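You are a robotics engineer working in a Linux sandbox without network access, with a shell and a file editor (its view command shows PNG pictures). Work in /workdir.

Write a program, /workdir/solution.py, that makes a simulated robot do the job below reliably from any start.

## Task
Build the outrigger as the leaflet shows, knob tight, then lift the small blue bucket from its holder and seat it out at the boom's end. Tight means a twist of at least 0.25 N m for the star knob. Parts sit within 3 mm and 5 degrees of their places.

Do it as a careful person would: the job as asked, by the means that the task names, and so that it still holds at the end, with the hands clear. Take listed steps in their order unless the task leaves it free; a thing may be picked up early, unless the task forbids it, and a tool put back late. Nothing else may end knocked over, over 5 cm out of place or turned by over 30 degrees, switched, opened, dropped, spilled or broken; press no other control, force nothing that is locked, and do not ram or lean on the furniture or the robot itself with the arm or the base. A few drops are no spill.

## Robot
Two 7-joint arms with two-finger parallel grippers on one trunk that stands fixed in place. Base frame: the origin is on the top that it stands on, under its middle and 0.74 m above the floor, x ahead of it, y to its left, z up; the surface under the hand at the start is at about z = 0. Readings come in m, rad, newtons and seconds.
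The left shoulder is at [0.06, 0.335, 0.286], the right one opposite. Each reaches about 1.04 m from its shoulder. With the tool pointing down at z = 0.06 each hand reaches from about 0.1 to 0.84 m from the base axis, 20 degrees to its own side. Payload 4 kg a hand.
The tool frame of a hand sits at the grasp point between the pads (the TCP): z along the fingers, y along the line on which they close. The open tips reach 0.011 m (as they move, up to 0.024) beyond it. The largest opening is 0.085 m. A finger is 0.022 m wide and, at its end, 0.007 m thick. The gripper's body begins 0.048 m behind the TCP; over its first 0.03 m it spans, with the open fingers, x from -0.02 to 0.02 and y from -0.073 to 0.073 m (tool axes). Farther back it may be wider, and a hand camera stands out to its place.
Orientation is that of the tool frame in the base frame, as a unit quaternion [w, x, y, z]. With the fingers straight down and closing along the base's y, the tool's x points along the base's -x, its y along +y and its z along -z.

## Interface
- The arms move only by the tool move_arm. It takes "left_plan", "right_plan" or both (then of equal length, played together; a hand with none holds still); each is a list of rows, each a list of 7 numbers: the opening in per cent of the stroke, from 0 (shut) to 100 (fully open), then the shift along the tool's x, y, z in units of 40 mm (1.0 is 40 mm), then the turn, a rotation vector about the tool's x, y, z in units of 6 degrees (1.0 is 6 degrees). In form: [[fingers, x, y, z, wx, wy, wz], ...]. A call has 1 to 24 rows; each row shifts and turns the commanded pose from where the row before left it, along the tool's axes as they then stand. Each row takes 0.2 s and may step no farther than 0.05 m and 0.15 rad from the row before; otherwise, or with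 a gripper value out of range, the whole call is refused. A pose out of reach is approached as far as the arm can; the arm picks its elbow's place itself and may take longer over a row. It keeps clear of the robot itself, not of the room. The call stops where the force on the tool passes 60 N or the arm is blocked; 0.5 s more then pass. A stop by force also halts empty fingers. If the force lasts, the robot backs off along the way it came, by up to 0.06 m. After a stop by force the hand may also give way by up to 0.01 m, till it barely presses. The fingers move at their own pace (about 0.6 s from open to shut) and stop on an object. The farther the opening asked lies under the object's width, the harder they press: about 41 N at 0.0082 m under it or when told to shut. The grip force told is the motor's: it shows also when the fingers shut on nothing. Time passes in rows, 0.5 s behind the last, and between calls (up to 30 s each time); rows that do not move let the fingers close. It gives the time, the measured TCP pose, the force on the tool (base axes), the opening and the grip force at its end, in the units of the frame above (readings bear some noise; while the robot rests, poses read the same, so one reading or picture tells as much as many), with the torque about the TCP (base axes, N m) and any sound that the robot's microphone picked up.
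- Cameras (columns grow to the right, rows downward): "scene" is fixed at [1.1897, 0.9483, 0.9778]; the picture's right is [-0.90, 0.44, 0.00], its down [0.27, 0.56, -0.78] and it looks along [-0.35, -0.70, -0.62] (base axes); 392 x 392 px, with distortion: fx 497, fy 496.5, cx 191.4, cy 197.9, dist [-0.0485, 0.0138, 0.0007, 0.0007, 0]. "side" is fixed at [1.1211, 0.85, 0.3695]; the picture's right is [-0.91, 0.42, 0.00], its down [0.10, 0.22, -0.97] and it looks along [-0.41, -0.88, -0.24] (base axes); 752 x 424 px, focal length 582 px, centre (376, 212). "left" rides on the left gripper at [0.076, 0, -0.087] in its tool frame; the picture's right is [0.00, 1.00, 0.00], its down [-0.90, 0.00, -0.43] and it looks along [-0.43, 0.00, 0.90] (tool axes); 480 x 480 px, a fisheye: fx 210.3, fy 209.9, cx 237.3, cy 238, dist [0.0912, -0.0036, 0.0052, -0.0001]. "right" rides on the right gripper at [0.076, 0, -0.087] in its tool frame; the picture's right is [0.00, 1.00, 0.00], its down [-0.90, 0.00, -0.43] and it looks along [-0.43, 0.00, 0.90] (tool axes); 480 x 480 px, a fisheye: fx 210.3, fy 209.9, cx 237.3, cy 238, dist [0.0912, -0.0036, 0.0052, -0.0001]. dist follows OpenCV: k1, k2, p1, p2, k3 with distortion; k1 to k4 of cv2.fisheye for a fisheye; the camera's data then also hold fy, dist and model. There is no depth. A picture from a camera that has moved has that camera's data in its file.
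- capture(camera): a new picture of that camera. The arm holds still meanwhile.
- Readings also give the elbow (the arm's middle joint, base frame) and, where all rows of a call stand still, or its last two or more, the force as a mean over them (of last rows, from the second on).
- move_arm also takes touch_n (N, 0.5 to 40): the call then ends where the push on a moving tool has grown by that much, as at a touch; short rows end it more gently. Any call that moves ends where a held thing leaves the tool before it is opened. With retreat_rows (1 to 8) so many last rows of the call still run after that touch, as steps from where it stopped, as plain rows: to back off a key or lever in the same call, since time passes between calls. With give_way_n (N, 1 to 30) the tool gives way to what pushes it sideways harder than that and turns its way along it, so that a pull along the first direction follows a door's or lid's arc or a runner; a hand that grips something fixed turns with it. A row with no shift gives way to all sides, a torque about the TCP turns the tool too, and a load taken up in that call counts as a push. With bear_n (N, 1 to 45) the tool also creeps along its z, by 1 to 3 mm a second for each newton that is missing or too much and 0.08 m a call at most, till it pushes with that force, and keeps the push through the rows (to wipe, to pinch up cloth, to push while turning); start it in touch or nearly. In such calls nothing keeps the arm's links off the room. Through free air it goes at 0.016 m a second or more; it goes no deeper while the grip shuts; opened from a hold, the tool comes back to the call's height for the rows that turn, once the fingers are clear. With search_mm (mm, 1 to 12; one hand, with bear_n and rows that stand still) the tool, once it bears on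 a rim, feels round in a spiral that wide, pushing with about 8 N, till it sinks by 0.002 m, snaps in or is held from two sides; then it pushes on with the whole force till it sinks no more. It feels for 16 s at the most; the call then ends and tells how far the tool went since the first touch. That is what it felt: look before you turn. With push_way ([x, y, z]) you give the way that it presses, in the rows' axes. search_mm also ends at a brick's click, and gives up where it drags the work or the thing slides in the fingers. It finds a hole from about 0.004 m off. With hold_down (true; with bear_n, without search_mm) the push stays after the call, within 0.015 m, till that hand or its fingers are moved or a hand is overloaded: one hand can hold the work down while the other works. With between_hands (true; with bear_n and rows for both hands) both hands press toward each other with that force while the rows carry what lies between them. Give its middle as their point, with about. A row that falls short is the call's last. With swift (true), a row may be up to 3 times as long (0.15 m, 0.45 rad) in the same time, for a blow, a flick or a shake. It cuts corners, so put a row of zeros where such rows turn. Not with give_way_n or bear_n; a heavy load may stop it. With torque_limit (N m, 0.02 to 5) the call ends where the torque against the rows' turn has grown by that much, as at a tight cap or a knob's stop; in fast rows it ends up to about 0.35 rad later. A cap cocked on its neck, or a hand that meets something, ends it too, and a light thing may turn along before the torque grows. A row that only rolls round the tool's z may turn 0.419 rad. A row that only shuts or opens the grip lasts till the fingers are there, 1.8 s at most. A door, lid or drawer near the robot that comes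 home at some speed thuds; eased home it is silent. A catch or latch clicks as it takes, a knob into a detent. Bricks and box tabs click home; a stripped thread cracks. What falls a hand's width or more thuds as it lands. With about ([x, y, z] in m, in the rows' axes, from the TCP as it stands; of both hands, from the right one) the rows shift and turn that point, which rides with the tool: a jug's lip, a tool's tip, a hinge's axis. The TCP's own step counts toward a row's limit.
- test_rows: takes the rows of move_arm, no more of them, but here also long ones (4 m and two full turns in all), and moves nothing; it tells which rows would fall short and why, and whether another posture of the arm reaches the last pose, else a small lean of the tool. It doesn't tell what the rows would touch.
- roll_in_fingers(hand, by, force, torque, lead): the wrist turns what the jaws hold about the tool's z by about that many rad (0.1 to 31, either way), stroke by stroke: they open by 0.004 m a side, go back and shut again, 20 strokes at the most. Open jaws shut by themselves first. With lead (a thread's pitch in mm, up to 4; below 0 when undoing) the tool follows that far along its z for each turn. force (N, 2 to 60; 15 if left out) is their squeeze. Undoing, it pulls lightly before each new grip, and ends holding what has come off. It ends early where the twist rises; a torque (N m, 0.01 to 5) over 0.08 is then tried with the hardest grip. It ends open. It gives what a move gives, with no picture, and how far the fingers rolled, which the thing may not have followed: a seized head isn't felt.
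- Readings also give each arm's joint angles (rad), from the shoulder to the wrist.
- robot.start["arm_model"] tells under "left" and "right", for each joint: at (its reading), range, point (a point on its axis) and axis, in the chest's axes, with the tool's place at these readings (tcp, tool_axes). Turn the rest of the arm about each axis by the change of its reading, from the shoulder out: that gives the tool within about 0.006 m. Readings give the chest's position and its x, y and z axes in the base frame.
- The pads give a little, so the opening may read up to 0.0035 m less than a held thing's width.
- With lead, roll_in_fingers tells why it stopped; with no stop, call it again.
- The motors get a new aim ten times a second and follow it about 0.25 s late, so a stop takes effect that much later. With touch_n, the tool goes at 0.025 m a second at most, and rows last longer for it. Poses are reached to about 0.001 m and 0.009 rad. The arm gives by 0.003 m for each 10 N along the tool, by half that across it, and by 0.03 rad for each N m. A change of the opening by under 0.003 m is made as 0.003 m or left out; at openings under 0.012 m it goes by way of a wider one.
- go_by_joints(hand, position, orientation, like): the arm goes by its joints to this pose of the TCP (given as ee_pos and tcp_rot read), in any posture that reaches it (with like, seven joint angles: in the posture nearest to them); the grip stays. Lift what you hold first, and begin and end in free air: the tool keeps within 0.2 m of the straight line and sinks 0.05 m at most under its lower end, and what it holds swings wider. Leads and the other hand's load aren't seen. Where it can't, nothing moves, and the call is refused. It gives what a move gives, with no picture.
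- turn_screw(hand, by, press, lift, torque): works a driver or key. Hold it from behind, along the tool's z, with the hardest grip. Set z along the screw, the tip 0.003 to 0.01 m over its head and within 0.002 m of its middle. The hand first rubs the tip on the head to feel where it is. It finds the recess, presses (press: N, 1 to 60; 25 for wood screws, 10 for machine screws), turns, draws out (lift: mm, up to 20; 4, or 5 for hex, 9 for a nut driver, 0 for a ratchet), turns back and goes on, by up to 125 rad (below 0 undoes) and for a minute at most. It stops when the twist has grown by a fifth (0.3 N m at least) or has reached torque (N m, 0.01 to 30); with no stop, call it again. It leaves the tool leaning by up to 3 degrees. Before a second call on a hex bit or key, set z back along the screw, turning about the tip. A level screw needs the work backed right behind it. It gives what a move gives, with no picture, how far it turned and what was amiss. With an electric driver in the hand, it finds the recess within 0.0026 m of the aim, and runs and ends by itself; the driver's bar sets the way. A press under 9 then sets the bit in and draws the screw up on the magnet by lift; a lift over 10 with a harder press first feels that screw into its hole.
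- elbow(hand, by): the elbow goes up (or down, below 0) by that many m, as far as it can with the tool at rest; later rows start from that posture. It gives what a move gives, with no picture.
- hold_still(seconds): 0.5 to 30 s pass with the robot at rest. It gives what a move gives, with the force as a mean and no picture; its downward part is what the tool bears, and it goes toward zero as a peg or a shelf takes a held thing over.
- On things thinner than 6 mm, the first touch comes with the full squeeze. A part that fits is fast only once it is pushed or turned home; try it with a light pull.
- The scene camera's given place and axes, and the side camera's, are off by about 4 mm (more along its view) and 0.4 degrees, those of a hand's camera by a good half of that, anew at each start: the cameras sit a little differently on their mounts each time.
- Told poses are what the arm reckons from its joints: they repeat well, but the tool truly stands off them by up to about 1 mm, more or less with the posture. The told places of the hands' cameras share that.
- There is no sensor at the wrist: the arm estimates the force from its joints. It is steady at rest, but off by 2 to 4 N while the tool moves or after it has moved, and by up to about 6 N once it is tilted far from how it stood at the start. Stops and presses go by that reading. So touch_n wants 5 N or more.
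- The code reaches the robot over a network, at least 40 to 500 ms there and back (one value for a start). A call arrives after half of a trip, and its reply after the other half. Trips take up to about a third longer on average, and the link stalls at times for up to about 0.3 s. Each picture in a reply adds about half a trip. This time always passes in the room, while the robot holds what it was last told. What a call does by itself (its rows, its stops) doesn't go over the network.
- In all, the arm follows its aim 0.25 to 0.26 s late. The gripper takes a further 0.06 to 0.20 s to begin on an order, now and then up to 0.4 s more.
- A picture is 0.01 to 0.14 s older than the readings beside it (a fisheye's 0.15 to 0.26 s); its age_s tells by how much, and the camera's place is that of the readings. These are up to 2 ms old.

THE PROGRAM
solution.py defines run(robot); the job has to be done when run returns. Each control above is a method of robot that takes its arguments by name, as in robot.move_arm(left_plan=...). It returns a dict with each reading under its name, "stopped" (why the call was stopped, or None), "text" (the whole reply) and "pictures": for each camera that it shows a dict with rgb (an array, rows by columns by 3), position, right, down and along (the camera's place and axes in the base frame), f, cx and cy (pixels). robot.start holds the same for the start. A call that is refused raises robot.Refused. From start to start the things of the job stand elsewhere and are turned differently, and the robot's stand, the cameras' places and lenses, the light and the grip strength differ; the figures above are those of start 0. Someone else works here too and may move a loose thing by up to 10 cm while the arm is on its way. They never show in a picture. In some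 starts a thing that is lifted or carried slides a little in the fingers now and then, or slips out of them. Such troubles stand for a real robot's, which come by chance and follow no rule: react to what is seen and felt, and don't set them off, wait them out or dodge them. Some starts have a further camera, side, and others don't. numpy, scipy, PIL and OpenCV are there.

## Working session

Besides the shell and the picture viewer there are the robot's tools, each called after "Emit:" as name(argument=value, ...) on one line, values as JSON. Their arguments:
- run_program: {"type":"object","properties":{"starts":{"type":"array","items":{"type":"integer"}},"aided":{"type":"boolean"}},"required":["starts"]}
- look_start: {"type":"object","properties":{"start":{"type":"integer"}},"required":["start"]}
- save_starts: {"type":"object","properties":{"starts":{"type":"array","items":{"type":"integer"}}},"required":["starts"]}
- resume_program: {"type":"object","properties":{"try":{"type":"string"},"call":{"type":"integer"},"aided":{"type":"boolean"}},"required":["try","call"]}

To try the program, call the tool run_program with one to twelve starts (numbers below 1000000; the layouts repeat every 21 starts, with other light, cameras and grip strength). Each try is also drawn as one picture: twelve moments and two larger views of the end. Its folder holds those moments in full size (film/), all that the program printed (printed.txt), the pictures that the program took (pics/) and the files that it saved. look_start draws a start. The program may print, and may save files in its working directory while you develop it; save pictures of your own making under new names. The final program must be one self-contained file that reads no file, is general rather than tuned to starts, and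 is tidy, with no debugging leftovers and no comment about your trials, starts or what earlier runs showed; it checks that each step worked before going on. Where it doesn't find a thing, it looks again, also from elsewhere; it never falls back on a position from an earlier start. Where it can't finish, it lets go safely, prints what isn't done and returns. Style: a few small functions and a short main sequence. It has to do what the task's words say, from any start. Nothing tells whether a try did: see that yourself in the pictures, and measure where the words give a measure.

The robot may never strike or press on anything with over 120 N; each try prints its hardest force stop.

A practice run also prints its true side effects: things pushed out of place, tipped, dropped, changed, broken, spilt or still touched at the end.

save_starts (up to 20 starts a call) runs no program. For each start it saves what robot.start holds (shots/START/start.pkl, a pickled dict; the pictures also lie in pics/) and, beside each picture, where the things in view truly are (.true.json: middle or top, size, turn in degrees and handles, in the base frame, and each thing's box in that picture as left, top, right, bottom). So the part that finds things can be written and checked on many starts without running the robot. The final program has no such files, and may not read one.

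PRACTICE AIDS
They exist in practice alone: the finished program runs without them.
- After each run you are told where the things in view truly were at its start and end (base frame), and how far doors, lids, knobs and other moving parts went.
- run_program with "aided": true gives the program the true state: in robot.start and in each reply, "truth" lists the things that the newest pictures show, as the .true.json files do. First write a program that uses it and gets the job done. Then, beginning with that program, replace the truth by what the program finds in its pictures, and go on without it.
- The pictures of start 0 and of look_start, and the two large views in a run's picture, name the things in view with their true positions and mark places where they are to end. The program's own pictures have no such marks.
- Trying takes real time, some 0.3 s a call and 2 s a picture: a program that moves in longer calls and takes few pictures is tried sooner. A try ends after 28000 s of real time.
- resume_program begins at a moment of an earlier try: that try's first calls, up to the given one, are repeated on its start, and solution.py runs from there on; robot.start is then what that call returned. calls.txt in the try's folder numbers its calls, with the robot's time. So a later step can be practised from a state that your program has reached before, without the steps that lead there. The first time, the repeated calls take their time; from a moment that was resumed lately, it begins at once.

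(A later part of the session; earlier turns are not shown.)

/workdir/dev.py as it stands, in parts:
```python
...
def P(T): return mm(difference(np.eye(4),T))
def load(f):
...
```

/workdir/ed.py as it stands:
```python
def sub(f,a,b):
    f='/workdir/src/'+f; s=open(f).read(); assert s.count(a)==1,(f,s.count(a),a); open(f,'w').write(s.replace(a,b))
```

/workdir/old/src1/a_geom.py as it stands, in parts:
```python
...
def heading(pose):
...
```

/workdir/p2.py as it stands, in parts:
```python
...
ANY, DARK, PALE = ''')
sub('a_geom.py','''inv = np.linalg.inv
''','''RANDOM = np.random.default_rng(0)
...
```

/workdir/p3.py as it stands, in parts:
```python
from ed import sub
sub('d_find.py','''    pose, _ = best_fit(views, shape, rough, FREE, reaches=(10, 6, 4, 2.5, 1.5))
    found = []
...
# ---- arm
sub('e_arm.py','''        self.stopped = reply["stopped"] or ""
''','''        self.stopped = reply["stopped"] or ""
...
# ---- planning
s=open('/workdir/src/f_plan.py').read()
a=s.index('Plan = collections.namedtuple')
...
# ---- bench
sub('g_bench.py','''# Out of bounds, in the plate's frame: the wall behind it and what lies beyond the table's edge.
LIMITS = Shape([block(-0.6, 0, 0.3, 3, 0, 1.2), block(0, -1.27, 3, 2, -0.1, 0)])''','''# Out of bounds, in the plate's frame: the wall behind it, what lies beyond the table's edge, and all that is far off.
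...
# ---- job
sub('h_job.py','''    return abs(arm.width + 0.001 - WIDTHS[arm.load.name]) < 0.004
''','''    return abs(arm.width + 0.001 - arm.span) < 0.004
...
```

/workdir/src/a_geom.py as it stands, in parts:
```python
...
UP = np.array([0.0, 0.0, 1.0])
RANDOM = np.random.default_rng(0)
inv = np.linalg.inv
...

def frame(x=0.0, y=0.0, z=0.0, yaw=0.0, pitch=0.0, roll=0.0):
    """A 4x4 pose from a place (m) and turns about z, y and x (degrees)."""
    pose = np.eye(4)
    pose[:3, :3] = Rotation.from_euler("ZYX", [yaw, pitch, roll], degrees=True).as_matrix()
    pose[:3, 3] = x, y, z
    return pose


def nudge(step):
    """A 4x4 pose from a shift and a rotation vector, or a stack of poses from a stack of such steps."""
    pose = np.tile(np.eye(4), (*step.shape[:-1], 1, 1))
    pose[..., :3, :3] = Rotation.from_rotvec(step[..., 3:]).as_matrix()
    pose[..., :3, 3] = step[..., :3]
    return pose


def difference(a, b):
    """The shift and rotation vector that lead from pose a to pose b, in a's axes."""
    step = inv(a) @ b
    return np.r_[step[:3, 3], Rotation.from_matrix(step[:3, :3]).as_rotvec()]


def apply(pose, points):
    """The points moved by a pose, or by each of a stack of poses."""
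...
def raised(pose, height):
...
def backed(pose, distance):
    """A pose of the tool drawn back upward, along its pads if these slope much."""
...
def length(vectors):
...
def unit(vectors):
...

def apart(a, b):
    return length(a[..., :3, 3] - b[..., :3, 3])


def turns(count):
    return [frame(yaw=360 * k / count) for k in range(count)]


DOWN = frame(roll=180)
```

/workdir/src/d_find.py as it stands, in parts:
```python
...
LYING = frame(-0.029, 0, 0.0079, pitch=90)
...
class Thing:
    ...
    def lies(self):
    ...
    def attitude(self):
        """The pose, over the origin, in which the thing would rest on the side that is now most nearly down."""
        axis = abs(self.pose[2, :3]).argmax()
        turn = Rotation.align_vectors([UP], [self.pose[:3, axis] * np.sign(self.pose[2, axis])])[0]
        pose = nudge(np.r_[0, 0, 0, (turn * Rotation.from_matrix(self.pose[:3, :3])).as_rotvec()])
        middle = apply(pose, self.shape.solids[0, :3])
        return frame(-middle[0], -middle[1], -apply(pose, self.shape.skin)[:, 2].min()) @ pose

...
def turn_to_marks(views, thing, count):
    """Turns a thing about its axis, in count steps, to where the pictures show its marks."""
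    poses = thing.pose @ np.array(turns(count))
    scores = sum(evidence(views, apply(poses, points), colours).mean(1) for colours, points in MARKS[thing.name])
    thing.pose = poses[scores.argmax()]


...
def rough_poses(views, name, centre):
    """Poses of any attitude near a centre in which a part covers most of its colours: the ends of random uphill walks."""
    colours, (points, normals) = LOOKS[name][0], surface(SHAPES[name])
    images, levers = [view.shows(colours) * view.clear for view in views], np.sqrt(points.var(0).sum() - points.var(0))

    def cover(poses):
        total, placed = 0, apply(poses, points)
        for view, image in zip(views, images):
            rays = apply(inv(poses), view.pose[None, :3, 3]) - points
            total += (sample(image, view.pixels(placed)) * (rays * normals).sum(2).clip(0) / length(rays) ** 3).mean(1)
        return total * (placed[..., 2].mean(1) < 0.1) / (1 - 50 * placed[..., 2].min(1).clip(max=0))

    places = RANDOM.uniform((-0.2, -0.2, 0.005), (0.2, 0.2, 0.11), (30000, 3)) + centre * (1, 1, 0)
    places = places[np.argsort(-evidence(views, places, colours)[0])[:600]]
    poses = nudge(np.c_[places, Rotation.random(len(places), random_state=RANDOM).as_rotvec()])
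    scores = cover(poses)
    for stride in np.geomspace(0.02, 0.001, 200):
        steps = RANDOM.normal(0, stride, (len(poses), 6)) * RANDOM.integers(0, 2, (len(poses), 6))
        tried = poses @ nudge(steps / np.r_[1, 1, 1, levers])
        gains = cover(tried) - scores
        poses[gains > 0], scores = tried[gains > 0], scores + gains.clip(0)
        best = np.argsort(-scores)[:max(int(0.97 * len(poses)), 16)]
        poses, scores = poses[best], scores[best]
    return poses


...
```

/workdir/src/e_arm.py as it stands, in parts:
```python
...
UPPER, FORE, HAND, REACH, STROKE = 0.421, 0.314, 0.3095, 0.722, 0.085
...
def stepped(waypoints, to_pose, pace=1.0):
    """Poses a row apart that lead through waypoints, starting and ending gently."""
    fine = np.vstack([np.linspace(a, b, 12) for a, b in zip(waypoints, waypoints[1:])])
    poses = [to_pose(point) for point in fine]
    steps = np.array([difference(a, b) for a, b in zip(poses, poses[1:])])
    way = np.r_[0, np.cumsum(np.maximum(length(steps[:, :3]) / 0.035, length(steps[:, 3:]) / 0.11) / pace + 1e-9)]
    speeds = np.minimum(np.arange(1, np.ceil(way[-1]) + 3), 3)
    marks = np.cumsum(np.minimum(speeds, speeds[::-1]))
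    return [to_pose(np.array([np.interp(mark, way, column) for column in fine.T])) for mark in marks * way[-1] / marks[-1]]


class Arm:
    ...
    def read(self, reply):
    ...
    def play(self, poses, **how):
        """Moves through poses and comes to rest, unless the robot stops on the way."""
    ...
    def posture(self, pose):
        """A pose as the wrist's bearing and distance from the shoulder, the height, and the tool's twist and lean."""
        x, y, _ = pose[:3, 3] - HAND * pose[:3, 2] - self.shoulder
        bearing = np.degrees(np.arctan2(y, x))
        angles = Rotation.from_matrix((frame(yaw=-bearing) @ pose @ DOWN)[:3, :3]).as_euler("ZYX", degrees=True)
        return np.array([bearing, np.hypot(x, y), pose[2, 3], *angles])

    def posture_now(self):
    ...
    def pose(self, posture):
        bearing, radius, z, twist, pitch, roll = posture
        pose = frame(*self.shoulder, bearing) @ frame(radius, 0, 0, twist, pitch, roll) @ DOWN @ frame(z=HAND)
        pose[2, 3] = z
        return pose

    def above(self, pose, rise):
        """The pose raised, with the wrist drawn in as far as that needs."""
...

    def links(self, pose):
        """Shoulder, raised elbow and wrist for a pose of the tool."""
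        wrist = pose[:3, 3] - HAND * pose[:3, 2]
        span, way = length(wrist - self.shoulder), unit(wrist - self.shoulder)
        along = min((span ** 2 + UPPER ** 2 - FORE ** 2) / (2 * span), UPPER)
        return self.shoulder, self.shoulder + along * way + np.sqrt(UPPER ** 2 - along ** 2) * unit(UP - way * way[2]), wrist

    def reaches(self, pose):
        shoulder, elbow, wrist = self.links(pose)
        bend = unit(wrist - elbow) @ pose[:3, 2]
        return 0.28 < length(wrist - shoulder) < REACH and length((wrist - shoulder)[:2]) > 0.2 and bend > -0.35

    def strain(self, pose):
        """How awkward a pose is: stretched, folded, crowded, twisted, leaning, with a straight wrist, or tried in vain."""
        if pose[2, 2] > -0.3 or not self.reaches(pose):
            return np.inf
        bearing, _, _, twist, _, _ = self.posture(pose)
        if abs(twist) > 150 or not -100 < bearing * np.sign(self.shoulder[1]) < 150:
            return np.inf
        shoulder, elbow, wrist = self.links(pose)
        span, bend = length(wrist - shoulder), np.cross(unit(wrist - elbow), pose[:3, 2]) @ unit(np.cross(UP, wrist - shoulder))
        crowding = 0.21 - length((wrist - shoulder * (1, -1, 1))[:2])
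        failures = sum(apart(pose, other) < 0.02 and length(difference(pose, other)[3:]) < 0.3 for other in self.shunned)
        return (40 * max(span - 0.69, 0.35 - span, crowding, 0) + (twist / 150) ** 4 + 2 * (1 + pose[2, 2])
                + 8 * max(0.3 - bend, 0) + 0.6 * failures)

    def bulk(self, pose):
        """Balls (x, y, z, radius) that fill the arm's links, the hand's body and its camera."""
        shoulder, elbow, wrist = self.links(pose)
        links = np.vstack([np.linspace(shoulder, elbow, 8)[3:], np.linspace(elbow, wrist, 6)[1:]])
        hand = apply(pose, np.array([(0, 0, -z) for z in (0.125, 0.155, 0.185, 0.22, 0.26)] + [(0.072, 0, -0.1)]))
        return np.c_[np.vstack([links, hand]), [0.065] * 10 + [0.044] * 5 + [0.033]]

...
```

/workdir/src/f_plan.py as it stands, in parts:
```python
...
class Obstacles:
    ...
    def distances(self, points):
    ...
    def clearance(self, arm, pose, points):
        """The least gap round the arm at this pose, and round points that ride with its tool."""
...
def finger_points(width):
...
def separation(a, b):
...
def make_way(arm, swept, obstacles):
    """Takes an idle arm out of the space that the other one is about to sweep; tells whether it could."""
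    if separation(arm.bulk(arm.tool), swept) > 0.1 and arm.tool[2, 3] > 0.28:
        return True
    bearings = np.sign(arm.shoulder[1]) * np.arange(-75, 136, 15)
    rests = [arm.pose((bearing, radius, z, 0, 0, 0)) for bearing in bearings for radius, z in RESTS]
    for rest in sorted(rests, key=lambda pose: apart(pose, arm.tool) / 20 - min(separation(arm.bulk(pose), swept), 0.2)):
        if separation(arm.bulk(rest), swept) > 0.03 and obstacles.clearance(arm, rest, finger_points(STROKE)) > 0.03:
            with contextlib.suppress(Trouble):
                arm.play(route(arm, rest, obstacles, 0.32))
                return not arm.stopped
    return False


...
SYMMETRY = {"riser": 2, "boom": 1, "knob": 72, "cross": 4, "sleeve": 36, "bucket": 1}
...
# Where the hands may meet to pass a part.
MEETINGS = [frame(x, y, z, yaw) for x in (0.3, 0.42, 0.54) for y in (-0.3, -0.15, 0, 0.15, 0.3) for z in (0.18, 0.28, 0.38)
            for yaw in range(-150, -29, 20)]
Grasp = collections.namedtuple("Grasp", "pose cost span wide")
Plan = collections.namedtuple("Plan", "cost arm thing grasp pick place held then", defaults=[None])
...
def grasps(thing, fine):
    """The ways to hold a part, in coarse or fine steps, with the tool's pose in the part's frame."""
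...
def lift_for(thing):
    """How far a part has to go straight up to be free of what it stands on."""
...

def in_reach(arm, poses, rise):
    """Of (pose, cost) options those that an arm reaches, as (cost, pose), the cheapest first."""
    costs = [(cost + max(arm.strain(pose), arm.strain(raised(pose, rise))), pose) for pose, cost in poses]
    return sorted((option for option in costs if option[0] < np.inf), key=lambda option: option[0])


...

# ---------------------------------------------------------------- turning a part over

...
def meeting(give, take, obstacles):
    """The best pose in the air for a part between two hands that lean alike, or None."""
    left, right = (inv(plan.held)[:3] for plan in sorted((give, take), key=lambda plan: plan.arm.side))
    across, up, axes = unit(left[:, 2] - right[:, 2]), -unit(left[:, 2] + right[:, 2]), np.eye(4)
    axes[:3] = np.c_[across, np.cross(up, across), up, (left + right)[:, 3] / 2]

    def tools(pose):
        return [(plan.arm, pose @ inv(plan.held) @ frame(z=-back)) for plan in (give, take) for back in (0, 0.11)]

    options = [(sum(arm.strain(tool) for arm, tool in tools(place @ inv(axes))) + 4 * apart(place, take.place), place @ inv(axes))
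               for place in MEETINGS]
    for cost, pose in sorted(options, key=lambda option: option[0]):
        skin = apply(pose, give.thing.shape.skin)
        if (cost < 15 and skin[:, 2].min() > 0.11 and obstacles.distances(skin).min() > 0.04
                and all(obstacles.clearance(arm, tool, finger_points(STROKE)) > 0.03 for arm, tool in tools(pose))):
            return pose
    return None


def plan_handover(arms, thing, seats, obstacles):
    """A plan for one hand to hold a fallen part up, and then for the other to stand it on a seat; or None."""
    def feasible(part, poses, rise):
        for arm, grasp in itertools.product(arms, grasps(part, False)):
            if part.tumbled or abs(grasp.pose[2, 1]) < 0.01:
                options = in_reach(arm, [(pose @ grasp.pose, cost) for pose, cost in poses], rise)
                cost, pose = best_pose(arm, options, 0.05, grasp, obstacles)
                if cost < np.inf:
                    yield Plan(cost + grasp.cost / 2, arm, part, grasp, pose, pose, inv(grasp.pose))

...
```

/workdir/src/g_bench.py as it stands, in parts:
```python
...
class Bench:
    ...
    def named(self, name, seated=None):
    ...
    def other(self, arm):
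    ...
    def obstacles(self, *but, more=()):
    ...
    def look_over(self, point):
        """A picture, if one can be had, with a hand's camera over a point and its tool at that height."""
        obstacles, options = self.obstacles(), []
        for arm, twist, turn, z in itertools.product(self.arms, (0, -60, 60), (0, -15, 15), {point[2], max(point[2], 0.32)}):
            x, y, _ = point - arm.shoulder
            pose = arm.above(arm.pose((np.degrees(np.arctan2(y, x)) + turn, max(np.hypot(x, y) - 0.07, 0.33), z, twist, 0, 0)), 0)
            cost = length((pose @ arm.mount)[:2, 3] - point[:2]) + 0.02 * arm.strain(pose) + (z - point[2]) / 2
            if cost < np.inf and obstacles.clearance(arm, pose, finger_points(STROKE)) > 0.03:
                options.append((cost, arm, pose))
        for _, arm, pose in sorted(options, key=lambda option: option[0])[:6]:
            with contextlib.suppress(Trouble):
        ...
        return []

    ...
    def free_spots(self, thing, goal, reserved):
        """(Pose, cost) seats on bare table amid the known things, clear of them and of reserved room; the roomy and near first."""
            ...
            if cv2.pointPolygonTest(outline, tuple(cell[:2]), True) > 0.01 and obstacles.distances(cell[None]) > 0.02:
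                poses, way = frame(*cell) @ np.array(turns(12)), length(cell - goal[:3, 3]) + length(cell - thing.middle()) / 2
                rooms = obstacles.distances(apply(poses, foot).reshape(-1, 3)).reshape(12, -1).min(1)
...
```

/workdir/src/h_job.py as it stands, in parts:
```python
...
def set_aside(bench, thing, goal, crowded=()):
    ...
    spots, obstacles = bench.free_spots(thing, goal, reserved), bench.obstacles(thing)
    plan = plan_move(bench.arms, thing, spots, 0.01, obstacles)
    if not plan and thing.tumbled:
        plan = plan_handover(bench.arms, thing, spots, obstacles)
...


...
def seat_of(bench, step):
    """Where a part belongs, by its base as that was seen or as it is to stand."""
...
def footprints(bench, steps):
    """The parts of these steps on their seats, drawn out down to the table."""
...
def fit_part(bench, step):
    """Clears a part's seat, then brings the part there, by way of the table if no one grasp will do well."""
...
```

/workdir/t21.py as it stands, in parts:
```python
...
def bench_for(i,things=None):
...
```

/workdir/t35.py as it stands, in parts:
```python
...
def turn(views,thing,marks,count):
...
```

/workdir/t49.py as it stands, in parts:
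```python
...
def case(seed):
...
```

```bash
cd /workdir && kill -- -$(cat /tmp/bash_jobs.1000/7bef492ceb13/pid); cat > e1.py <<'EOF'
from ed import sub
s=open('src/e_arm.py').read()
a=s.index('    def links(self'); b=s.index('    def bulk(self')
s=s[:a]+'''    def links(self, pose):
        """Shoulder, raised elbow and wrist for a pose of the tool, or for a stack of them."""
        wrist = pose[..., :3, 3] - HAND * pose[..., :3, 2]
        span, way = length(wrist - self.shoulder)[..., None], unit(wrist - self.shoulder)
        along = np.minimum((span ** 2 + UPPER ** 2 - FORE ** 2) / (2 * span), UPPER)
        rise = np.sqrt(np.maximum(UPPER ** 2 - along ** 2, 0)) * unit(UP - way * way[..., 2:])
        return self.shoulder, self.shoulder + along * way + rise, wrist

    def reaches(self, pose):
        shoulder, elbow, wrist = self.links(pose)
        span, straight = length(wrist - shoulder), np.sum(unit(wrist - elbow) * pose[..., :3, 2], -1)
        return (0.28 < span) & (span < REACH) & (length((wrist - shoulder)[..., :2]) > 0.2) & (straight > -0.35)

    def strain(self, pose):
        """How awkward poses are: stretched, folded, crowded, twisted, leaning, with a straight wrist, or tried in vain."""
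        shoulder, elbow, wrist = self.links(pose)
        out, span = wrist - shoulder, length(wrist - shoulder)
        twist, outward = (heading(pose[..., :3, 0]) - heading(out) + 180) % 360 - 180, heading(out) * np.sign(shoulder[1])
        bend = np.sum(np.cross(unit(wrist - elbow), pose[..., :3, 2]) * unit(np.cross(UP, out)), -1)
        crowding = 0.21 - length((wrist - shoulder * (1, -1, 1))[..., :2])
        failures = sum((apart(pose, other) < 0.02) & (np.sum(pose[..., :3, :3] * other[:3, :3], (-1, -2)) > 2.9) for other in self.shunned)
        cost = (40 * np.max([span - 0.69, 0.35 - span, crowding, 0 * span], 0) + (twist / 150) ** 4 + 2 * (1 + pose[..., 2, 2])
                + 8 * np.maximum(0.3 - bend, 0) + 0.6 * failures)
        possible = self.reaches(pose) & (pose[..., 2, 2] < -0.3) & (abs(twist) <= 150) & (-100 < outward) & (outward < 150)
        return np.where(possible, cost, np.inf)[()]

'''+s[b:]
open('src/e_arm.py','w').write(s)
sub('e_arm.py','''        x, y, _ = pose[:3, 3] - HAND * pose[:3, 2] - self.shoulder
        bearing = np.degrees(np.arctan2(y, x))
        angles = Rotation.from_matrix((frame(yaw=-bearing) @ pose @ DOWN)[:3, :3]).as_euler("ZYX", degrees=True)
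        return np.array([bearing, np.hypot(x, y), pose[2, 3], *angles])
''','''        out = pose[:3, 3] - HAND * pose[:3, 2] - self.shoulder
        angles = Rotation.from_matrix((frame(yaw=-heading(out)) @ pose @ DOWN)[:3, :3]).as_euler("ZYX", degrees=True)
        return np.array([heading(out), length(out[:2]), pose[2, 3], *angles])
''')
sub('a_geom.py','''def apart(a, b):''','''def heading(vectors):
    return np.degrees(np.arctan2(vectors[..., 1], vectors[..., 0]))


def apart(a, b):''')
sub('a_geom.py','''    return [frame(yaw=360 * k / count) for k in range(count)]''','''    return np.array([frame(yaw=360 * k / count) for k in range(count)])''')
sub('d_find.py','thing.pose @ np.array(turns(count))','thing.pose @ turns(count)')
sub('g_bench.py','frame(*cell) @ np.array(turns(12))','frame(*cell) @ turns(12)')
sub('g_bench.py','''            x, y, _ = point - arm.shoulder
            pose = arm.above(arm.pose((np.degrees(np.arctan2(y, x)) + turn, max(np.hypot(x, y) - 0.07, 0.33), z, twist, 0, 0)), 0)
''','''            out = point[:2] - arm.shoulder[:2]
            pose = arm.above(arm.pose((heading(out) + turn, max(length(out) - 0.07, 0.33), z, twist, 0, 0)), 0)
''')
s=open('src/f_plan.py').read()
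a=s.index('def in_reach'); b=s.index('# ---------------------------------------------------------------- turning')
s=s[:a]+'''def strains(arm, poses, rise):
    return np.maximum(arm.strain(poses), arm.strain(raised(poses, rise)))


def best_pose(arm, poses, costs, rise, grasp, obstacles, limit=np.inf):
    """(Cost, pose) for the cheapest of the poses where the opened hand has room to come and go, if one is under the limit."""
    best, points = (limit, None), finger_points(grasp.wide)
    for k in np.argsort(costs):
        if costs[k] >= best[0]:
            break
        if (apply(poses[k], points)[:, 2].min() > 0.001 and (arm.bulk(poses[k]) @ (0, 0, 1, -1)).min() > 0
                and obstacles.clearance(arm, poses[k], points) > 0.0005):
            room = min(obstacles.clearance(arm, backed(poses[k], z), points) for z in (0.008, 0.03, rise))
            if room > 0.003:
                best = min(best, (costs[k] + 120 * max(0.016 - room, 0), poses[k]), key=lambda option: option[0])
    return best


def plan_move(arms, thing, seats, entry, obstacles, fine=False):
    """The arm and the grasp that best take a part to one of its (pose, cost) seats, or None."""
    aspects = inv(LYING) @ turns(2) @ LYING if thing.lies() else turns(1 if thing.tumbled else SYMMETRY[thing.name])
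    ways, lift, (seats_at, dislikes) = grasps(thing, fine), lift_for(thing), map(np.array, zip(*seats))
    picks, best, least = thing.pose @ aspects @ np.array([[grasp.pose] for grasp in ways]), None, np.inf
    options = [(costs + grasp.cost, arm, grasp, poses) for arm in arms for costs, grasp, poses in zip(strains(arm, picks, lift), ways, picks)]
    for costs, arm, grasp, poses in sorted(options, key=lambda option: option[0].min()):
        if costs.min() >= least - 0.4:
            break
        extras = dislikes + strains(arm, seats_at @ grasp.pose, entry)
        cost, pick = best_pose(arm, poses, costs + extras.min(), max(lift, 0.05), grasp, obstacles, least)
        if pick is not None:
            cost, place = best_pose(arm, seats_at @ grasp.pose, cost + extras - extras.min(), entry + 0.03, grasp, obstacles, least)
        if cost < least:
            best, least = Plan(cost, arm, thing, grasp, pick, place, inv(grasp.pose) if thing.lies() else inv(pick) @ thing.pose), cost
    return best if best or fine else plan_move(arms, thing, seats, entry, obstacles, True)


'''+s[b:]
open('src/f_plan.py','w').write(s)
sub('f_plan.py','''    def feasible(part, poses, rise):
''','''    def feasible(part, places, rise):
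        poses, dislikes = map(np.array, zip(*places))
''')
sub('f_plan.py','''                options = in_reach(arm, [(pose @ grasp.pose, cost) for pose, cost in poses], rise)
                cost, pose = best_pose(arm, options, 0.05, grasp, obstacles)
''','''                cost, pose = best_pose(arm, poses @ grasp.pose, dislikes + strains(arm, poses @ grasp.pose, rise), 0.05, grasp, obstacles)
''')
sub('f_plan.py','''    options = [(sum(arm.strain(tool) for arm, tool in tools(place @ inv(axes))) + 4 * apart(place, take.place), place @ inv(axes))
               for place in MEETINGS]
    for cost, pose in sorted(options, key=lambda option: option[0]):
        skin = apply(pose, give.thing.shape.skin)
        if (cost < 15 and skin[:, 2].min() > 0.11 and obstacles.distances(skin).min() > 0.04
''','''    costs = sum(arm.strain(tool) for arm, tool in tools(MEETINGS @ inv(axes))) + 4 * apart(MEETINGS, take.place)
    for pose in MEETINGS[costs.argsort()[:np.sum(costs < 15)]] @ inv(axes):
        skin = apply(pose, give.thing.shape.skin)
        if (skin[:, 2].min() > 0.11 and obstacles.distances(skin).min() > 0.04
''')
sub('f_plan.py','''MEETINGS = [frame(x, y, z, yaw) for x in (0.3, 0.42, 0.54) for y in (-0.3, -0.15, 0, 0.15, 0.3) for z in (0.18, 0.28, 0.38)
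            for yaw in range(-150, -29, 20)]''','''MEETINGS = np.array([frame(x, y, z, yaw) for x in (0.3, 0.42, 0.54) for y in (-0.3, -0.15, 0, 0.15, 0.3) for z in (0.18, 0.28, 0.38)
                     for yaw in range(-150, -29, 20)])''')
sub('h_job.py','''    plan = plan_move(bench.arms, thing, spots, 0.01, obstacles)
''','''    if not spots:
        return False
    plan = plan_move(bench.arms, thing, spots, 0.01, obstacles)
''')
EOF
python3 e1.py; time python3 t53.py runs/031_start137 3 16 | tail -1; python3 t52.py runs/031_start137/fallen16.pkl | head -4; python3 t21.py 3 6 20; timeout 250 python3 -m cProfile -s cumtime t49.py x 2 2>&1 | head -30 | cut -c1-200
```

```text
None
[  71.37 -116.3    17.98    0.      0.   -139.79] [  71.75 -132.3    17.98  -89.99   -1.08    1.08]
1440 1930
27.3 27.3 0.4 right [ 29.91 159.2   47.94] 13 0.05
27.3 27.3 0.1 left [ 29.91 159.2   47.94] 13 0.05
3 rise:r c0.1 | boom>TABLE:r c6.3 t12 r7 | boom:r c0.5 | settle:r c0.4 t0 r0 | knob:r c0.6 t10 | slee>TABLE:l c0.0 | cros:l c0.0 | slee:l c0.0 | slee:l c0.0 | slee:l c0.3 t10 | slee:r c0.3 t10 | buck:r c0.4 (9s, 1664 rows)
6 rise:r c0.4 t10 | boom>TABLE:r c4.9 r9 | boom:r c1.1 t10 | settle:r c0.4 t0 r0 | knob:r c0.7 t20 | slee>TABLE:l c0.0 | cros:l c0.0 | slee:l c0.0 | slee:r c0.0 | slee:l c0.3 t10 | slee>TABLE:r c1.6 | slee:r c3.1 t25 | buck:r c0.4 (14s, 1845 rows)
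20 rise:r c0.1 | boom>TABLE:r c6.1 t14 r13 | boom:l c0.8 t10 | settle:r c0.4 t0 r0 | knob:r c0.3 t10 | slee>TABLE:l c0.0 | cros:l c0.0 | slee:l c0.3 t10 | slee:l c0.3 t10 | slee:l c0.0 | slee:l c0.6 | buck:r c0.4 (11s, 1661 rows)
         647475 function calls (632739 primitive calls) in 1.092 seconds

   Ordered by: cumulative time

   ncalls  tottime  percall  cumtime  percall filename:lineno(function)
       56    0.005    0.000    2.514    0.045 __init__.py:1(<module>)
    390/1    0.006    0.000    1.094    1.094 {built-in method builtins.exec}
        1    0.000    0.000    1.094    1.094 t49.py:1(<module>)
    475/1    0.004    0.000    1.094    1.094 <frozen importlib._bootstrap>:1349(_find_and_load)
    474/1    0.003    0.000    1.094    1.094 <frozen importlib._bootstrap>:1304(_find_and_load_unlocked)
    453/1    0.003    0.000    1.093    1.093 <frozen importlib._bootstrap>:911(_load_unlocked)
    368/1    0.002    0.000    1.093    1.093 <frozen importlib._bootstrap_external>:1017(exec_module)
   1116/3    0.014    0.000    1.093    0.364 <frozen importlib._bootstrap>:480(_call_with_frames_removed)
        1    0.000    0.000    1.089    1.089 t21.py:1(<module>)
        1    0.000    0.000    1.087    1.087 sv.py:1(<module>)
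        1    0.002    0.002    1.083    1.083 dev.py:1(<module>)
        1    0.000    0.000    0.889    0.889 a_geom.py:1(<module>)
    454/6    0.007    0.000    0.778    0.130 {built-in method builtins.__import__}
   338/86    0.001    0.000    0.560    0.007 <frozen importlib._bootstrap>:1398(_handle_fromlist)
    64/26    0.000    0.000    0.388    0.015 <frozen importlib._bootstrap_external>:1323(exec_module)
    64/26    0.019    0.000    0.388    0.015 {built-in method _imp.exec_dynamic}
        1    0.000    0.000    0.254    0.254 _kdtree.py:1(<module>)
        2    0.000    0.000    0.235    0.118 _base.py:1(<module>)
        1    0.000    0.000    0.227    0.227 _sputils.py:1(<module>)
        1    0.000    0.000    0.226    0.226 _util.py:1(<module>)
        1    0.000    0.000    0.221    0.221 _array_api.py:1(<module>)
        2    0.000    0.000    0.212    0.106 __config__.py:1(<module>)
      368    0.005    0.000    0.197    0.001 <frozen importlib._bootstrap_external>:1090(get_code)
6504/5879    0.013    0.000    0.194    0.000 {built-in method builtins.hasattr}
        9    0.000    0.000    0.182    0.020 __init__.py:707(__getattr__)
real	0m14.993s
user	0m12.549s
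sys	0m0.352s
```

```bash
cd /workdir && cat > t54.py <<'EOF'
from t21 import *
import dev
b=bench_for(20); fit_part(b,STEPS[0]); t=b.named('boom')[0]
spots=b.free_spots(t,seat_of(b,STEPS[1]),footprints(b,STEPS[:1])); print(len(spots), P(t.pose))
ob=b.obstacles(t)
for fine in (False,True):
    G=grasps(t,fine)
    for arm in b.arms:
        picks=t.pose@np.array([g.pose for g in G]); c=strains(arm,picks,.02)+[g.cost for g in G]
        for k in np.argsort(c)[:3]:
            if c[k]<np.inf: print(fine,arm.side,round(c[k],2),arm.posture(picks[k]),ob.clearance(arm,picks[k],finger_points(G[k].wide)), apply(picks[k],finger_points(G[k].wide))[:,2].min(), (strains(arm,np.array([s for s,_ in spots])@G[k].pose,.01)<np.inf).sum())
EOF
python3 t54.py; timeout 250 python3 -m cProfile -s cumtime t49.py x 2 2 2>&1 | head -24 | cut -c1-200
```

```text
150 [ 810. -165.    0.    0.    0.   96.]
False right 5.04 [ 13.1    0.72   0.03 -97.1    0.     9.  ] -0.005631063171469164 0.002683720467265123 105
False right 5.25 [  6.38   0.71   0.03 -87.98  14.81   9.31] -0.0036170538103307837 0.0025954127942129264 98
False right 5.46 [13.1   0.72  0.03 82.9   0.   -9.  ] -0.005631063171469164 0.002683720467265123 98
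True left 8.97 [-19.53   0.72   0.03 -79.48 -48.28  19.76] 0.0020057460588426106 0.0011188455354525124 66
True left 8.99 [-17.17   0.72   0.03 -82.07 -53.52  18.72] 0.0003588956765962388 0.0012600951065122115 65
True left 9.14 [-20.35   0.72   0.03 -76.33 -43.55  18.08] 0.0048884988811422996 0.001283289354880493 61
True right 5.04 [ 13.1    0.72   0.03 -97.1    0.     9.  ] -0.005631063171469164 0.002683720467265123 105
True right 5.05 [ 10.85   0.72   0.03 -94.06   4.94   9.03] -0.0030139872467273565 0.0026738585301971894 108
True right 5.11 [  8.6    0.71   0.03 -91.02   9.88   9.14] -0.002393367986758488 0.002644347774289277 104
```

```bash
cd /workdir && cat > t55.py <<'EOF'
import cProfile,pstats,signal,sys
import t49
pr=cProfile.Profile(); pr.enable()
def h(*a): raise KeyboardInterrupt
signal.signal(signal.SIGALRM,h); signal.alarm(int(sys.argv[2]))
try: t49.case(int(sys.argv[1]))
except KeyboardInterrupt: print(t49.out)
pr.disable(); pstats.Stats(pr).sort_stats('cumtime').print_stats('/workdir/src',14)
EOF
python3 t55.py 2 100 | cut -c1-180 | grep -v "^$"
```

```text
['boom 0,90 at [  68. -137.]', 'slee>TABLE:l c0.0', 'boom>TABLE:l c0.3', 'HAND [19.59, 0.58, 0.18, 140.41, 0, 45.0] [44.27, 0.58, 0.18, 115.73, -0, -45.0] at [0.53 0.32 0.18] place
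         71276796 function calls (71275305 primitive calls) in 100.000 seconds
   Ordered by: cumulative time
   List reduced from 440 to 110 due to restriction <'/workdir/src'>
   List reduced from 110 to 14 due to restriction <14>
   ncalls  tottime  percall  cumtime  percall filename:lineno(function)
        1    0.000    0.000  100.000  100.000 /workdir/src/h_job.py:221(fit_part)
        2    0.001    0.000   99.000   49.500 /workdir/src/h_job.py:171(set_aside)
        1    0.000    0.000   98.372   98.372 /workdir/src/h_job.py:238(<genexpr>)
       11    0.000    0.000   90.842    8.258 /workdir/src/g_bench.py:42(travel)
       11    0.002    0.000   90.841    8.258 /workdir/src/g_bench.py:30(cross_to)
        2    0.000    0.000   90.291   45.145 /workdir/src/h_job.py:153(carry)
       23    0.316    0.014   90.134    3.919 /workdir/src/f_plan.py:38(route)
        2    0.000    0.000   89.254   44.627 /workdir/src/h_job.py:134(put_down)
       10    0.000    0.000   89.253    8.925 /workdir/src/f_plan.py:70(make_way)
    11529    3.322    0.000   82.169    0.007 /workdir/src/e_arm.py:7(stepped)
   548836    4.228    0.000   37.883    0.000 /workdir/src/e_arm.py:71(pose)
  1675760   24.633    0.000   34.445    0.000 /workdir/src/a_geom.py:22(frame)
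   254906    6.106    0.000   29.418    0.000 /workdir/src/a_geom.py:38(difference)
     5789    0.047    0.000   12.587    0.002 /workdir/src/f_plan.py:22(clearance)
```

```bash
cd /workdir && cat > e1.py <<'EOF'
from ed import sub
sub('a_geom.py','''    """A 4x4 pose from a place (m) and turns about z, y and x (degrees)."""
    pose = np.eye(4)
    pose[:3, :3] = Rotation.from_euler("ZYX", [yaw, pitch, roll], degrees=True).as_matrix()
    pose[:3, 3] = x, y, z
    return pose
''','''    """A 4x4 pose from a place (m) and turns about z, y and x (degrees), or a stack of poses from arrays of these."""
    values = np.stack(np.broadcast_arrays(x, y, z, yaw, pitch, roll), -1)
    return rigid(values[..., :3], Rotation.from_euler("ZYX", values[..., 3:], degrees=True))
''')
sub('a_geom.py','''    """A 4x4 pose from a shift and a rotation vector, or a stack of poses from a stack of such steps."""
    pose = np.tile(np.eye(4), (*step.shape[:-1], 1, 1))
    pose[..., :3, :3] = Rotation.from_rotvec(step[..., 3:]).as_matrix()
    pose[..., :3, 3] = step[..., :3]
    return pose
''','''    """A pose from a shift and a rotation vector."""
    return rigid(step[..., :3], Rotation.from_rotvec(step[..., 3:]))
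''')
sub('a_geom.py','''def frame(''','''def rigid(place, turn):
    pose = np.zeros((*place.shape[:-1], 4, 4))
    pose[..., :3, :3], pose[..., :3, 3], pose[..., 3, 3] = turn.as_matrix(), place, 1
    return pose


def frame(''')
sub('a_geom.py','''    return np.r_[step[:3, 3], Rotation.from_matrix(step[:3, :3]).as_rotvec()]''','''    return np.concatenate([step[..., :3, 3], Rotation.from_matrix(step[..., :3, :3]).as_rotvec()], -1)''')
sub('a_geom.py','''np.array([frame(yaw=360 * k / count) for k in range(count)])''','''frame(yaw=np.arange(count) * 360 / count)''')
sub('e_arm.py','''    poses = [to_pose(point) for point in fine]
    steps = np.array([difference(a, b) for a, b in zip(poses, poses[1:])])
''','''    steps = difference(to_pose(fine[:-1]), to_pose(fine[1:]))
''')
sub('e_arm.py','''    return [to_pose(np.array([np.interp(mark, way, column) for column in fine.T])) for mark in marks * way[-1] / marks[-1]]''','''    return list(to_pose(np.transpose([np.interp(marks * way[-1] / marks[-1], way, column) for column in fine.T])))''')
sub('e_arm.py','''        bearing, radius, z, twist, pitch, roll = posture
        pose = frame(*self.shoulder, bearing) @ frame(radius, 0, 0, twist, pitch, roll) @ DOWN @ frame(z=HAND)
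        pose[2, 3] = z
''','''        bearing, radius, z, twist, pitch, roll = np.transpose(posture)
        pose = frame(*self.shoulder, bearing) @ frame(radius, 0, 0, twist, pitch, roll + 180) @ frame(z=HAND)
        pose[..., 2, 3] = z
''')
sub('d_find.py','''        turn = Rotation.align_vectors([UP], [self.pose[:3, axis] * np.sign(self.pose[2, axis])])[0]
        pose = nudge(np.r_[0, 0, 0, (turn * Rotation.from_matrix(self.pose[:3, :3])).as_rotvec()])
''','''        pose = rigid(0 * UP, Rotation.align_vectors([UP], [self.pose[:3, axis] * np.sign(self.pose[2, axis])])[0]) @ self.pose
''')
sub('d_find.py','''    poses = nudge(np.c_[places, Rotation.random(len(places), random_state=RANDOM).as_rotvec()])''','''    poses = rigid(places, Rotation.random(len(places), random_state=RANDOM))''')
EOF
python3 e1.py; cat > t56.py <<'EOF'
import t49,sys,dev
from t49 import *
_r=dev.route
n=[0]
def route(arm,target,ob,*a,**k):
    try: return _r(arm,target,ob,*a,**k)
    except Trouble:
        pts=finger_points(arm.width)
        print('route fail',arm.side,arm.load and arm.load.name,arm.posture_now(),arm.posture(target),[round(ob.clearance(arm,p,pts),3) for p in (arm.aim,raised(arm.aim,.03),arm.above(arm.aim,.08),arm.above(arm.aim,.15),target)],flush=True)
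        n[0]+=1
        if n[0]>2: print(t49.out); sys.exit()
        raise
dev.route=route
t49.case(int(sys.argv[1]))
EOF
time python3 t56.py 2; python3 t56.py 17;  python3 t56.py 13
```

```text
route fail left None [ 25.06   0.63   0.26 134.94   0.    45.  ] [15.    0.55  0.38 -0.    0.   -0.  ] [np.float64(0.031), np.float64(0.031), np.float64(0.032), np.float64(0.033), np.float64(0.032)]
route fail left None [ 25.06   0.63   0.26 134.94   0.    45.  ] [15.    0.36  0.34  0.    0.   -0.  ] [np.float64(0.031), np.float64(0.031), np.float64(0.032), np.float64(0.033), np.float64(0.05)]
route fail left None [ 25.06   0.63   0.26 134.94   0.    45.  ] [15.    0.42  0.46 -0.    0.   -0.  ] [np.float64(0.031), np.float64(0.031), np.float64(0.032), np.float64(0.033), np.float64(0.044)]
['boom 0,90 at [  68. -137.]', 'slee>TABLE:l c0.0', 'boom>TABLE:l c0.3', 'HAND [19.59, 0.58, 0.18, 140.41, 0, 45.0] [44.27, 0.58, 0.18, 115.73, -0, -45.0] at [0.53 0.32 0.18] place t0']
ok  17 knob 0,180 at [-235. -105.] | knob>TABLE:r c1.8 | knob>TABLE:r c1.0 t50 | HAND [-6.17, 0.4, 0.18, -61.51, 36.43, 28.4] [-24.7, 0.61, 0.18, 137.01, 36.43, 28.4] at [ 0.54 -0.17  0.18] place t50 | knob:r c0.1 (8s)
route fail right None [ 28.04   0.66   0.18 -35.55  41.07  11.31] [ 0.    0.36  0.34  0.    0.   -0.  ] [np.float64(0.025), np.float64(0.037), np.float64(0.036), np.float64(0.036), np.float64(0.05)]
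route fail right None [ 28.04   0.66   0.18 -35.55  41.07  11.31] [ 0.    0.55  0.38  0.    0.   -0.  ] [np.float64(0.025), np.float64(0.037), np.float64(0.036), np.float64(0.036), np.float64(0.032)]
route fail right None [ 28.04   0.66   0.18 -35.55  41.07  11.31] [ 0.    0.42  0.46  0.    0.   -0.  ] [np.float64(0.025), np.float64(0.037), np.float64(0.036), np.float64(0.036), np.float64(0.044)]
['bucket 84,0 at [319.  19.]', 'buck>TABLE:r c1.1 t42', 'slow9', 'buck:l c0.1']
real	0m16.426s
user	0m15.953s
sys	0m0.112s
```

```bash
cd /workdir && cat > e1.py <<'EOF'
from ed import sub
sub('f_plan.py','''    for rest in sorted(rests, key=lambda pose: apart(pose, arm.tool) / 20 - min(separation(arm.bulk(pose), swept), 0.2)):
        if separation(arm.bulk(rest), swept) > 0.03 and obstacles.clearance(arm, rest, finger_points(STROKE)) > 0.03:
            with contextlib.suppress(Trouble):
                arm.play(route(arm, rest, obstacles, 0.32))
                return not arm.stopped
''','''    rests = [rest for rest in rests if min(separation(arm.bulk(rest), swept), obstacles.clearance(arm, rest, finger_points(STROKE))) > 0.03]
    for rest in sorted(rests, key=lambda pose: apart(pose, arm.tool) / 20 - min(separation(arm.bulk(pose), swept), 0.2))[:10]:
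        with contextlib.suppress(Trouble):
            arm.play(route(arm, rest, obstacles, 0.32))
            return not arm.stopped
''')
EOF
python3 e1.py; (timeout 550 python3 t49.py 0 14 > v/o1.txt 2>&1 & timeout 550 python3 t49.py 14 28 > v/o2.txt 2>&1; wait); cat v/o1.txt v/o2.txt | sed 's/HAND[^|]*/HAND /g' | cut -c1-200
```

```text
ok  0 riser 0,90 at [87. 56.] | rise>TABLE:l c1.4 t50 | HAND | rise:r c0.1 (10s)
ok  1 boom -2.6,180 at [  -8. -145.] | slee>TABLE:r c0.2 | boom>TABLE:l c0.5 t20 | HAND | boom:l c0.2 | settle:l c0.0 t0 r0 (39s)
ok  2 boom 0,90 at [  68. -137.] | slee>TABLE:l c0.0 | boom>TABLE:l c0.3 | HAND | boom:r c0.4 | settle:l c0.0 t0 r0 (80s)
ok  3 knob 0,180 at [-264. -161.] | knob>TABLE:r c1.3 t50 | HAND | knob:r c0.0 (5s)
BAD 4 knob 90,0 at [-115. -132.] | knob>TABLE:l c0.3 t20 | HAND | FAIL there is no clear way for the right arm (25s)
ok  5 cross 0,180 at [264.  26.] | cros>TABLE:r c0.9 t50 | HAND | cros:l c0.0 (5s)
ok  6 bucket 84,0 at [214.  17.] | buck>TABLE:l c1.3 t42 | buck:l c0.2 (5s)
ok  7 riser 0,90 at [ -83. -173.] | rise>TABLE:r c0.7 t40 | HAND | rise:r c0.2 (6s)
ok  8 boom -2.6,180 at [  89. -109.] | slee>TABLE:r c0.2 | boom>TABLE:r c2.1 t50 | HAND | boom:r c0.3 | settle:r c0.2 t0 r0 (11s)
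ok  9 boom 0,90 at [ 120. -111.] | slee>TABLE:r c0.1 | slee>TABLE:r c0.0 | boom>TABLE:l c0.3 | HAND | boom:l c0.2 | settle:l c0.0 t0 r0 (11s)
ok  10 knob 0,180 at [-136. -135.] | knob>TABLE:l c2.3 t50 | HAND | knob:l c0.3 t10 (6s)
ok  11 knob 90,0 at [-210. -111.] | knob>TABLE:r c0.1 t15 r15 | knob>TABLE:r c0.9 t20 | HAND | knob:r c0.0 (7s)
ok  12 cross 0,180 at [317.  24.] | cros>TABLE:r c1.4 t50 | HAND | cros:r c0.0 (5s)
BAD 13 bucket 84,0 at [319.  19.] | buck>TABLE:r c1.1 t42 | slow8 | buck:l c0.1 | FAIL there is no clear way for the left arm (35s)
ok  14 riser 0,90 at [-66.  89.] | rise>TABLE:r c1.0 t50 | HAND | slow5 | rise:r c0.1 (14s)
ok  15 boom -2.6,180 at [ 159. -114.] | boom>TABLE:r c1.5 t50 | HAND | boom:r c0.7 | settle:l c0.8 t0 r0 (9s)
ok  16 boom 0,90 at [  74. -191.] | cros>TABLE:r c0.0 | slee>TABLE:r c0.0 | slee>TABLE:l c0.1 | boom>TABLE:l c0.3 | HAND | boom:r c0.4 | settle:l c0.0 t0 r0 (78s)
ok  17 knob 0,180 at [-235. -105.] | knob>TABLE:r c1.8 | knob>TABLE:r c1.0 t50 | HAND | knob:r c0.1 (8s)
BAD 18 knob 90,0 at [-151.  -78.] | knob>TABLE:r c0.3 t15 r15 | knob>TABLE:r c0.0 | knob>TABLE:r c0.0 | knob>TABLE:r c0.0 | knob>TABLE:r c0.1 t10 | knob>TABLE:r c0.1 t10 | knob>TABLE:r c0.1 t10 | knob
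ok  19 cross 0,180 at [275.  -7.] | cros>TABLE:r c1.2 t50 | HAND | cros:r c0.0 (5s)
BAD 20 bucket 84,0 at [ -76. -111.] | FAIL there is no way to bring the bucket to its seat (3s)
ok  21 boom -2.6,180 at [  11. -176.] | boom>TABLE:r c1.1 t50 | HAND | slow2 | boom:r c0.7 | settle:r c0.4 t0 r0 (8s)
ok  22 boom 0,90 at [  38. -101.] | slee>TABLE:r c0.2 | boom>TABLE:l c0.3 | HAND | boom:l c0.2 | settle:l c0.0 t0 r0 (33s)
ok  23 knob 0,180 at [-195. -218.] | knob>TABLE:l c0.9 t50 | HAND | knob:l c0.0 (4s)
ok  24 knob 90,0 at [-140.  -60.] | knob>TABLE:r c0.5 | knob>TABLE:r c0.9 t20 | HAND | knob:r c0.0 (8s)
ok  25 cross 0,180 at [363. 169.] | cros>TABLE:r c1.3 t50 | HAND | cros:r c0.0 (5s)
BAD 26 bucket 84,0 at [247.  26.] | FAIL there is no way to bring the bucket to its seat (1s)
BAD 27 riser 0,90 at [104. -79.] | rise>TABLE:r c0.8 t40 | HAND | FAIL there is no clear way for the left arm (17s)
```

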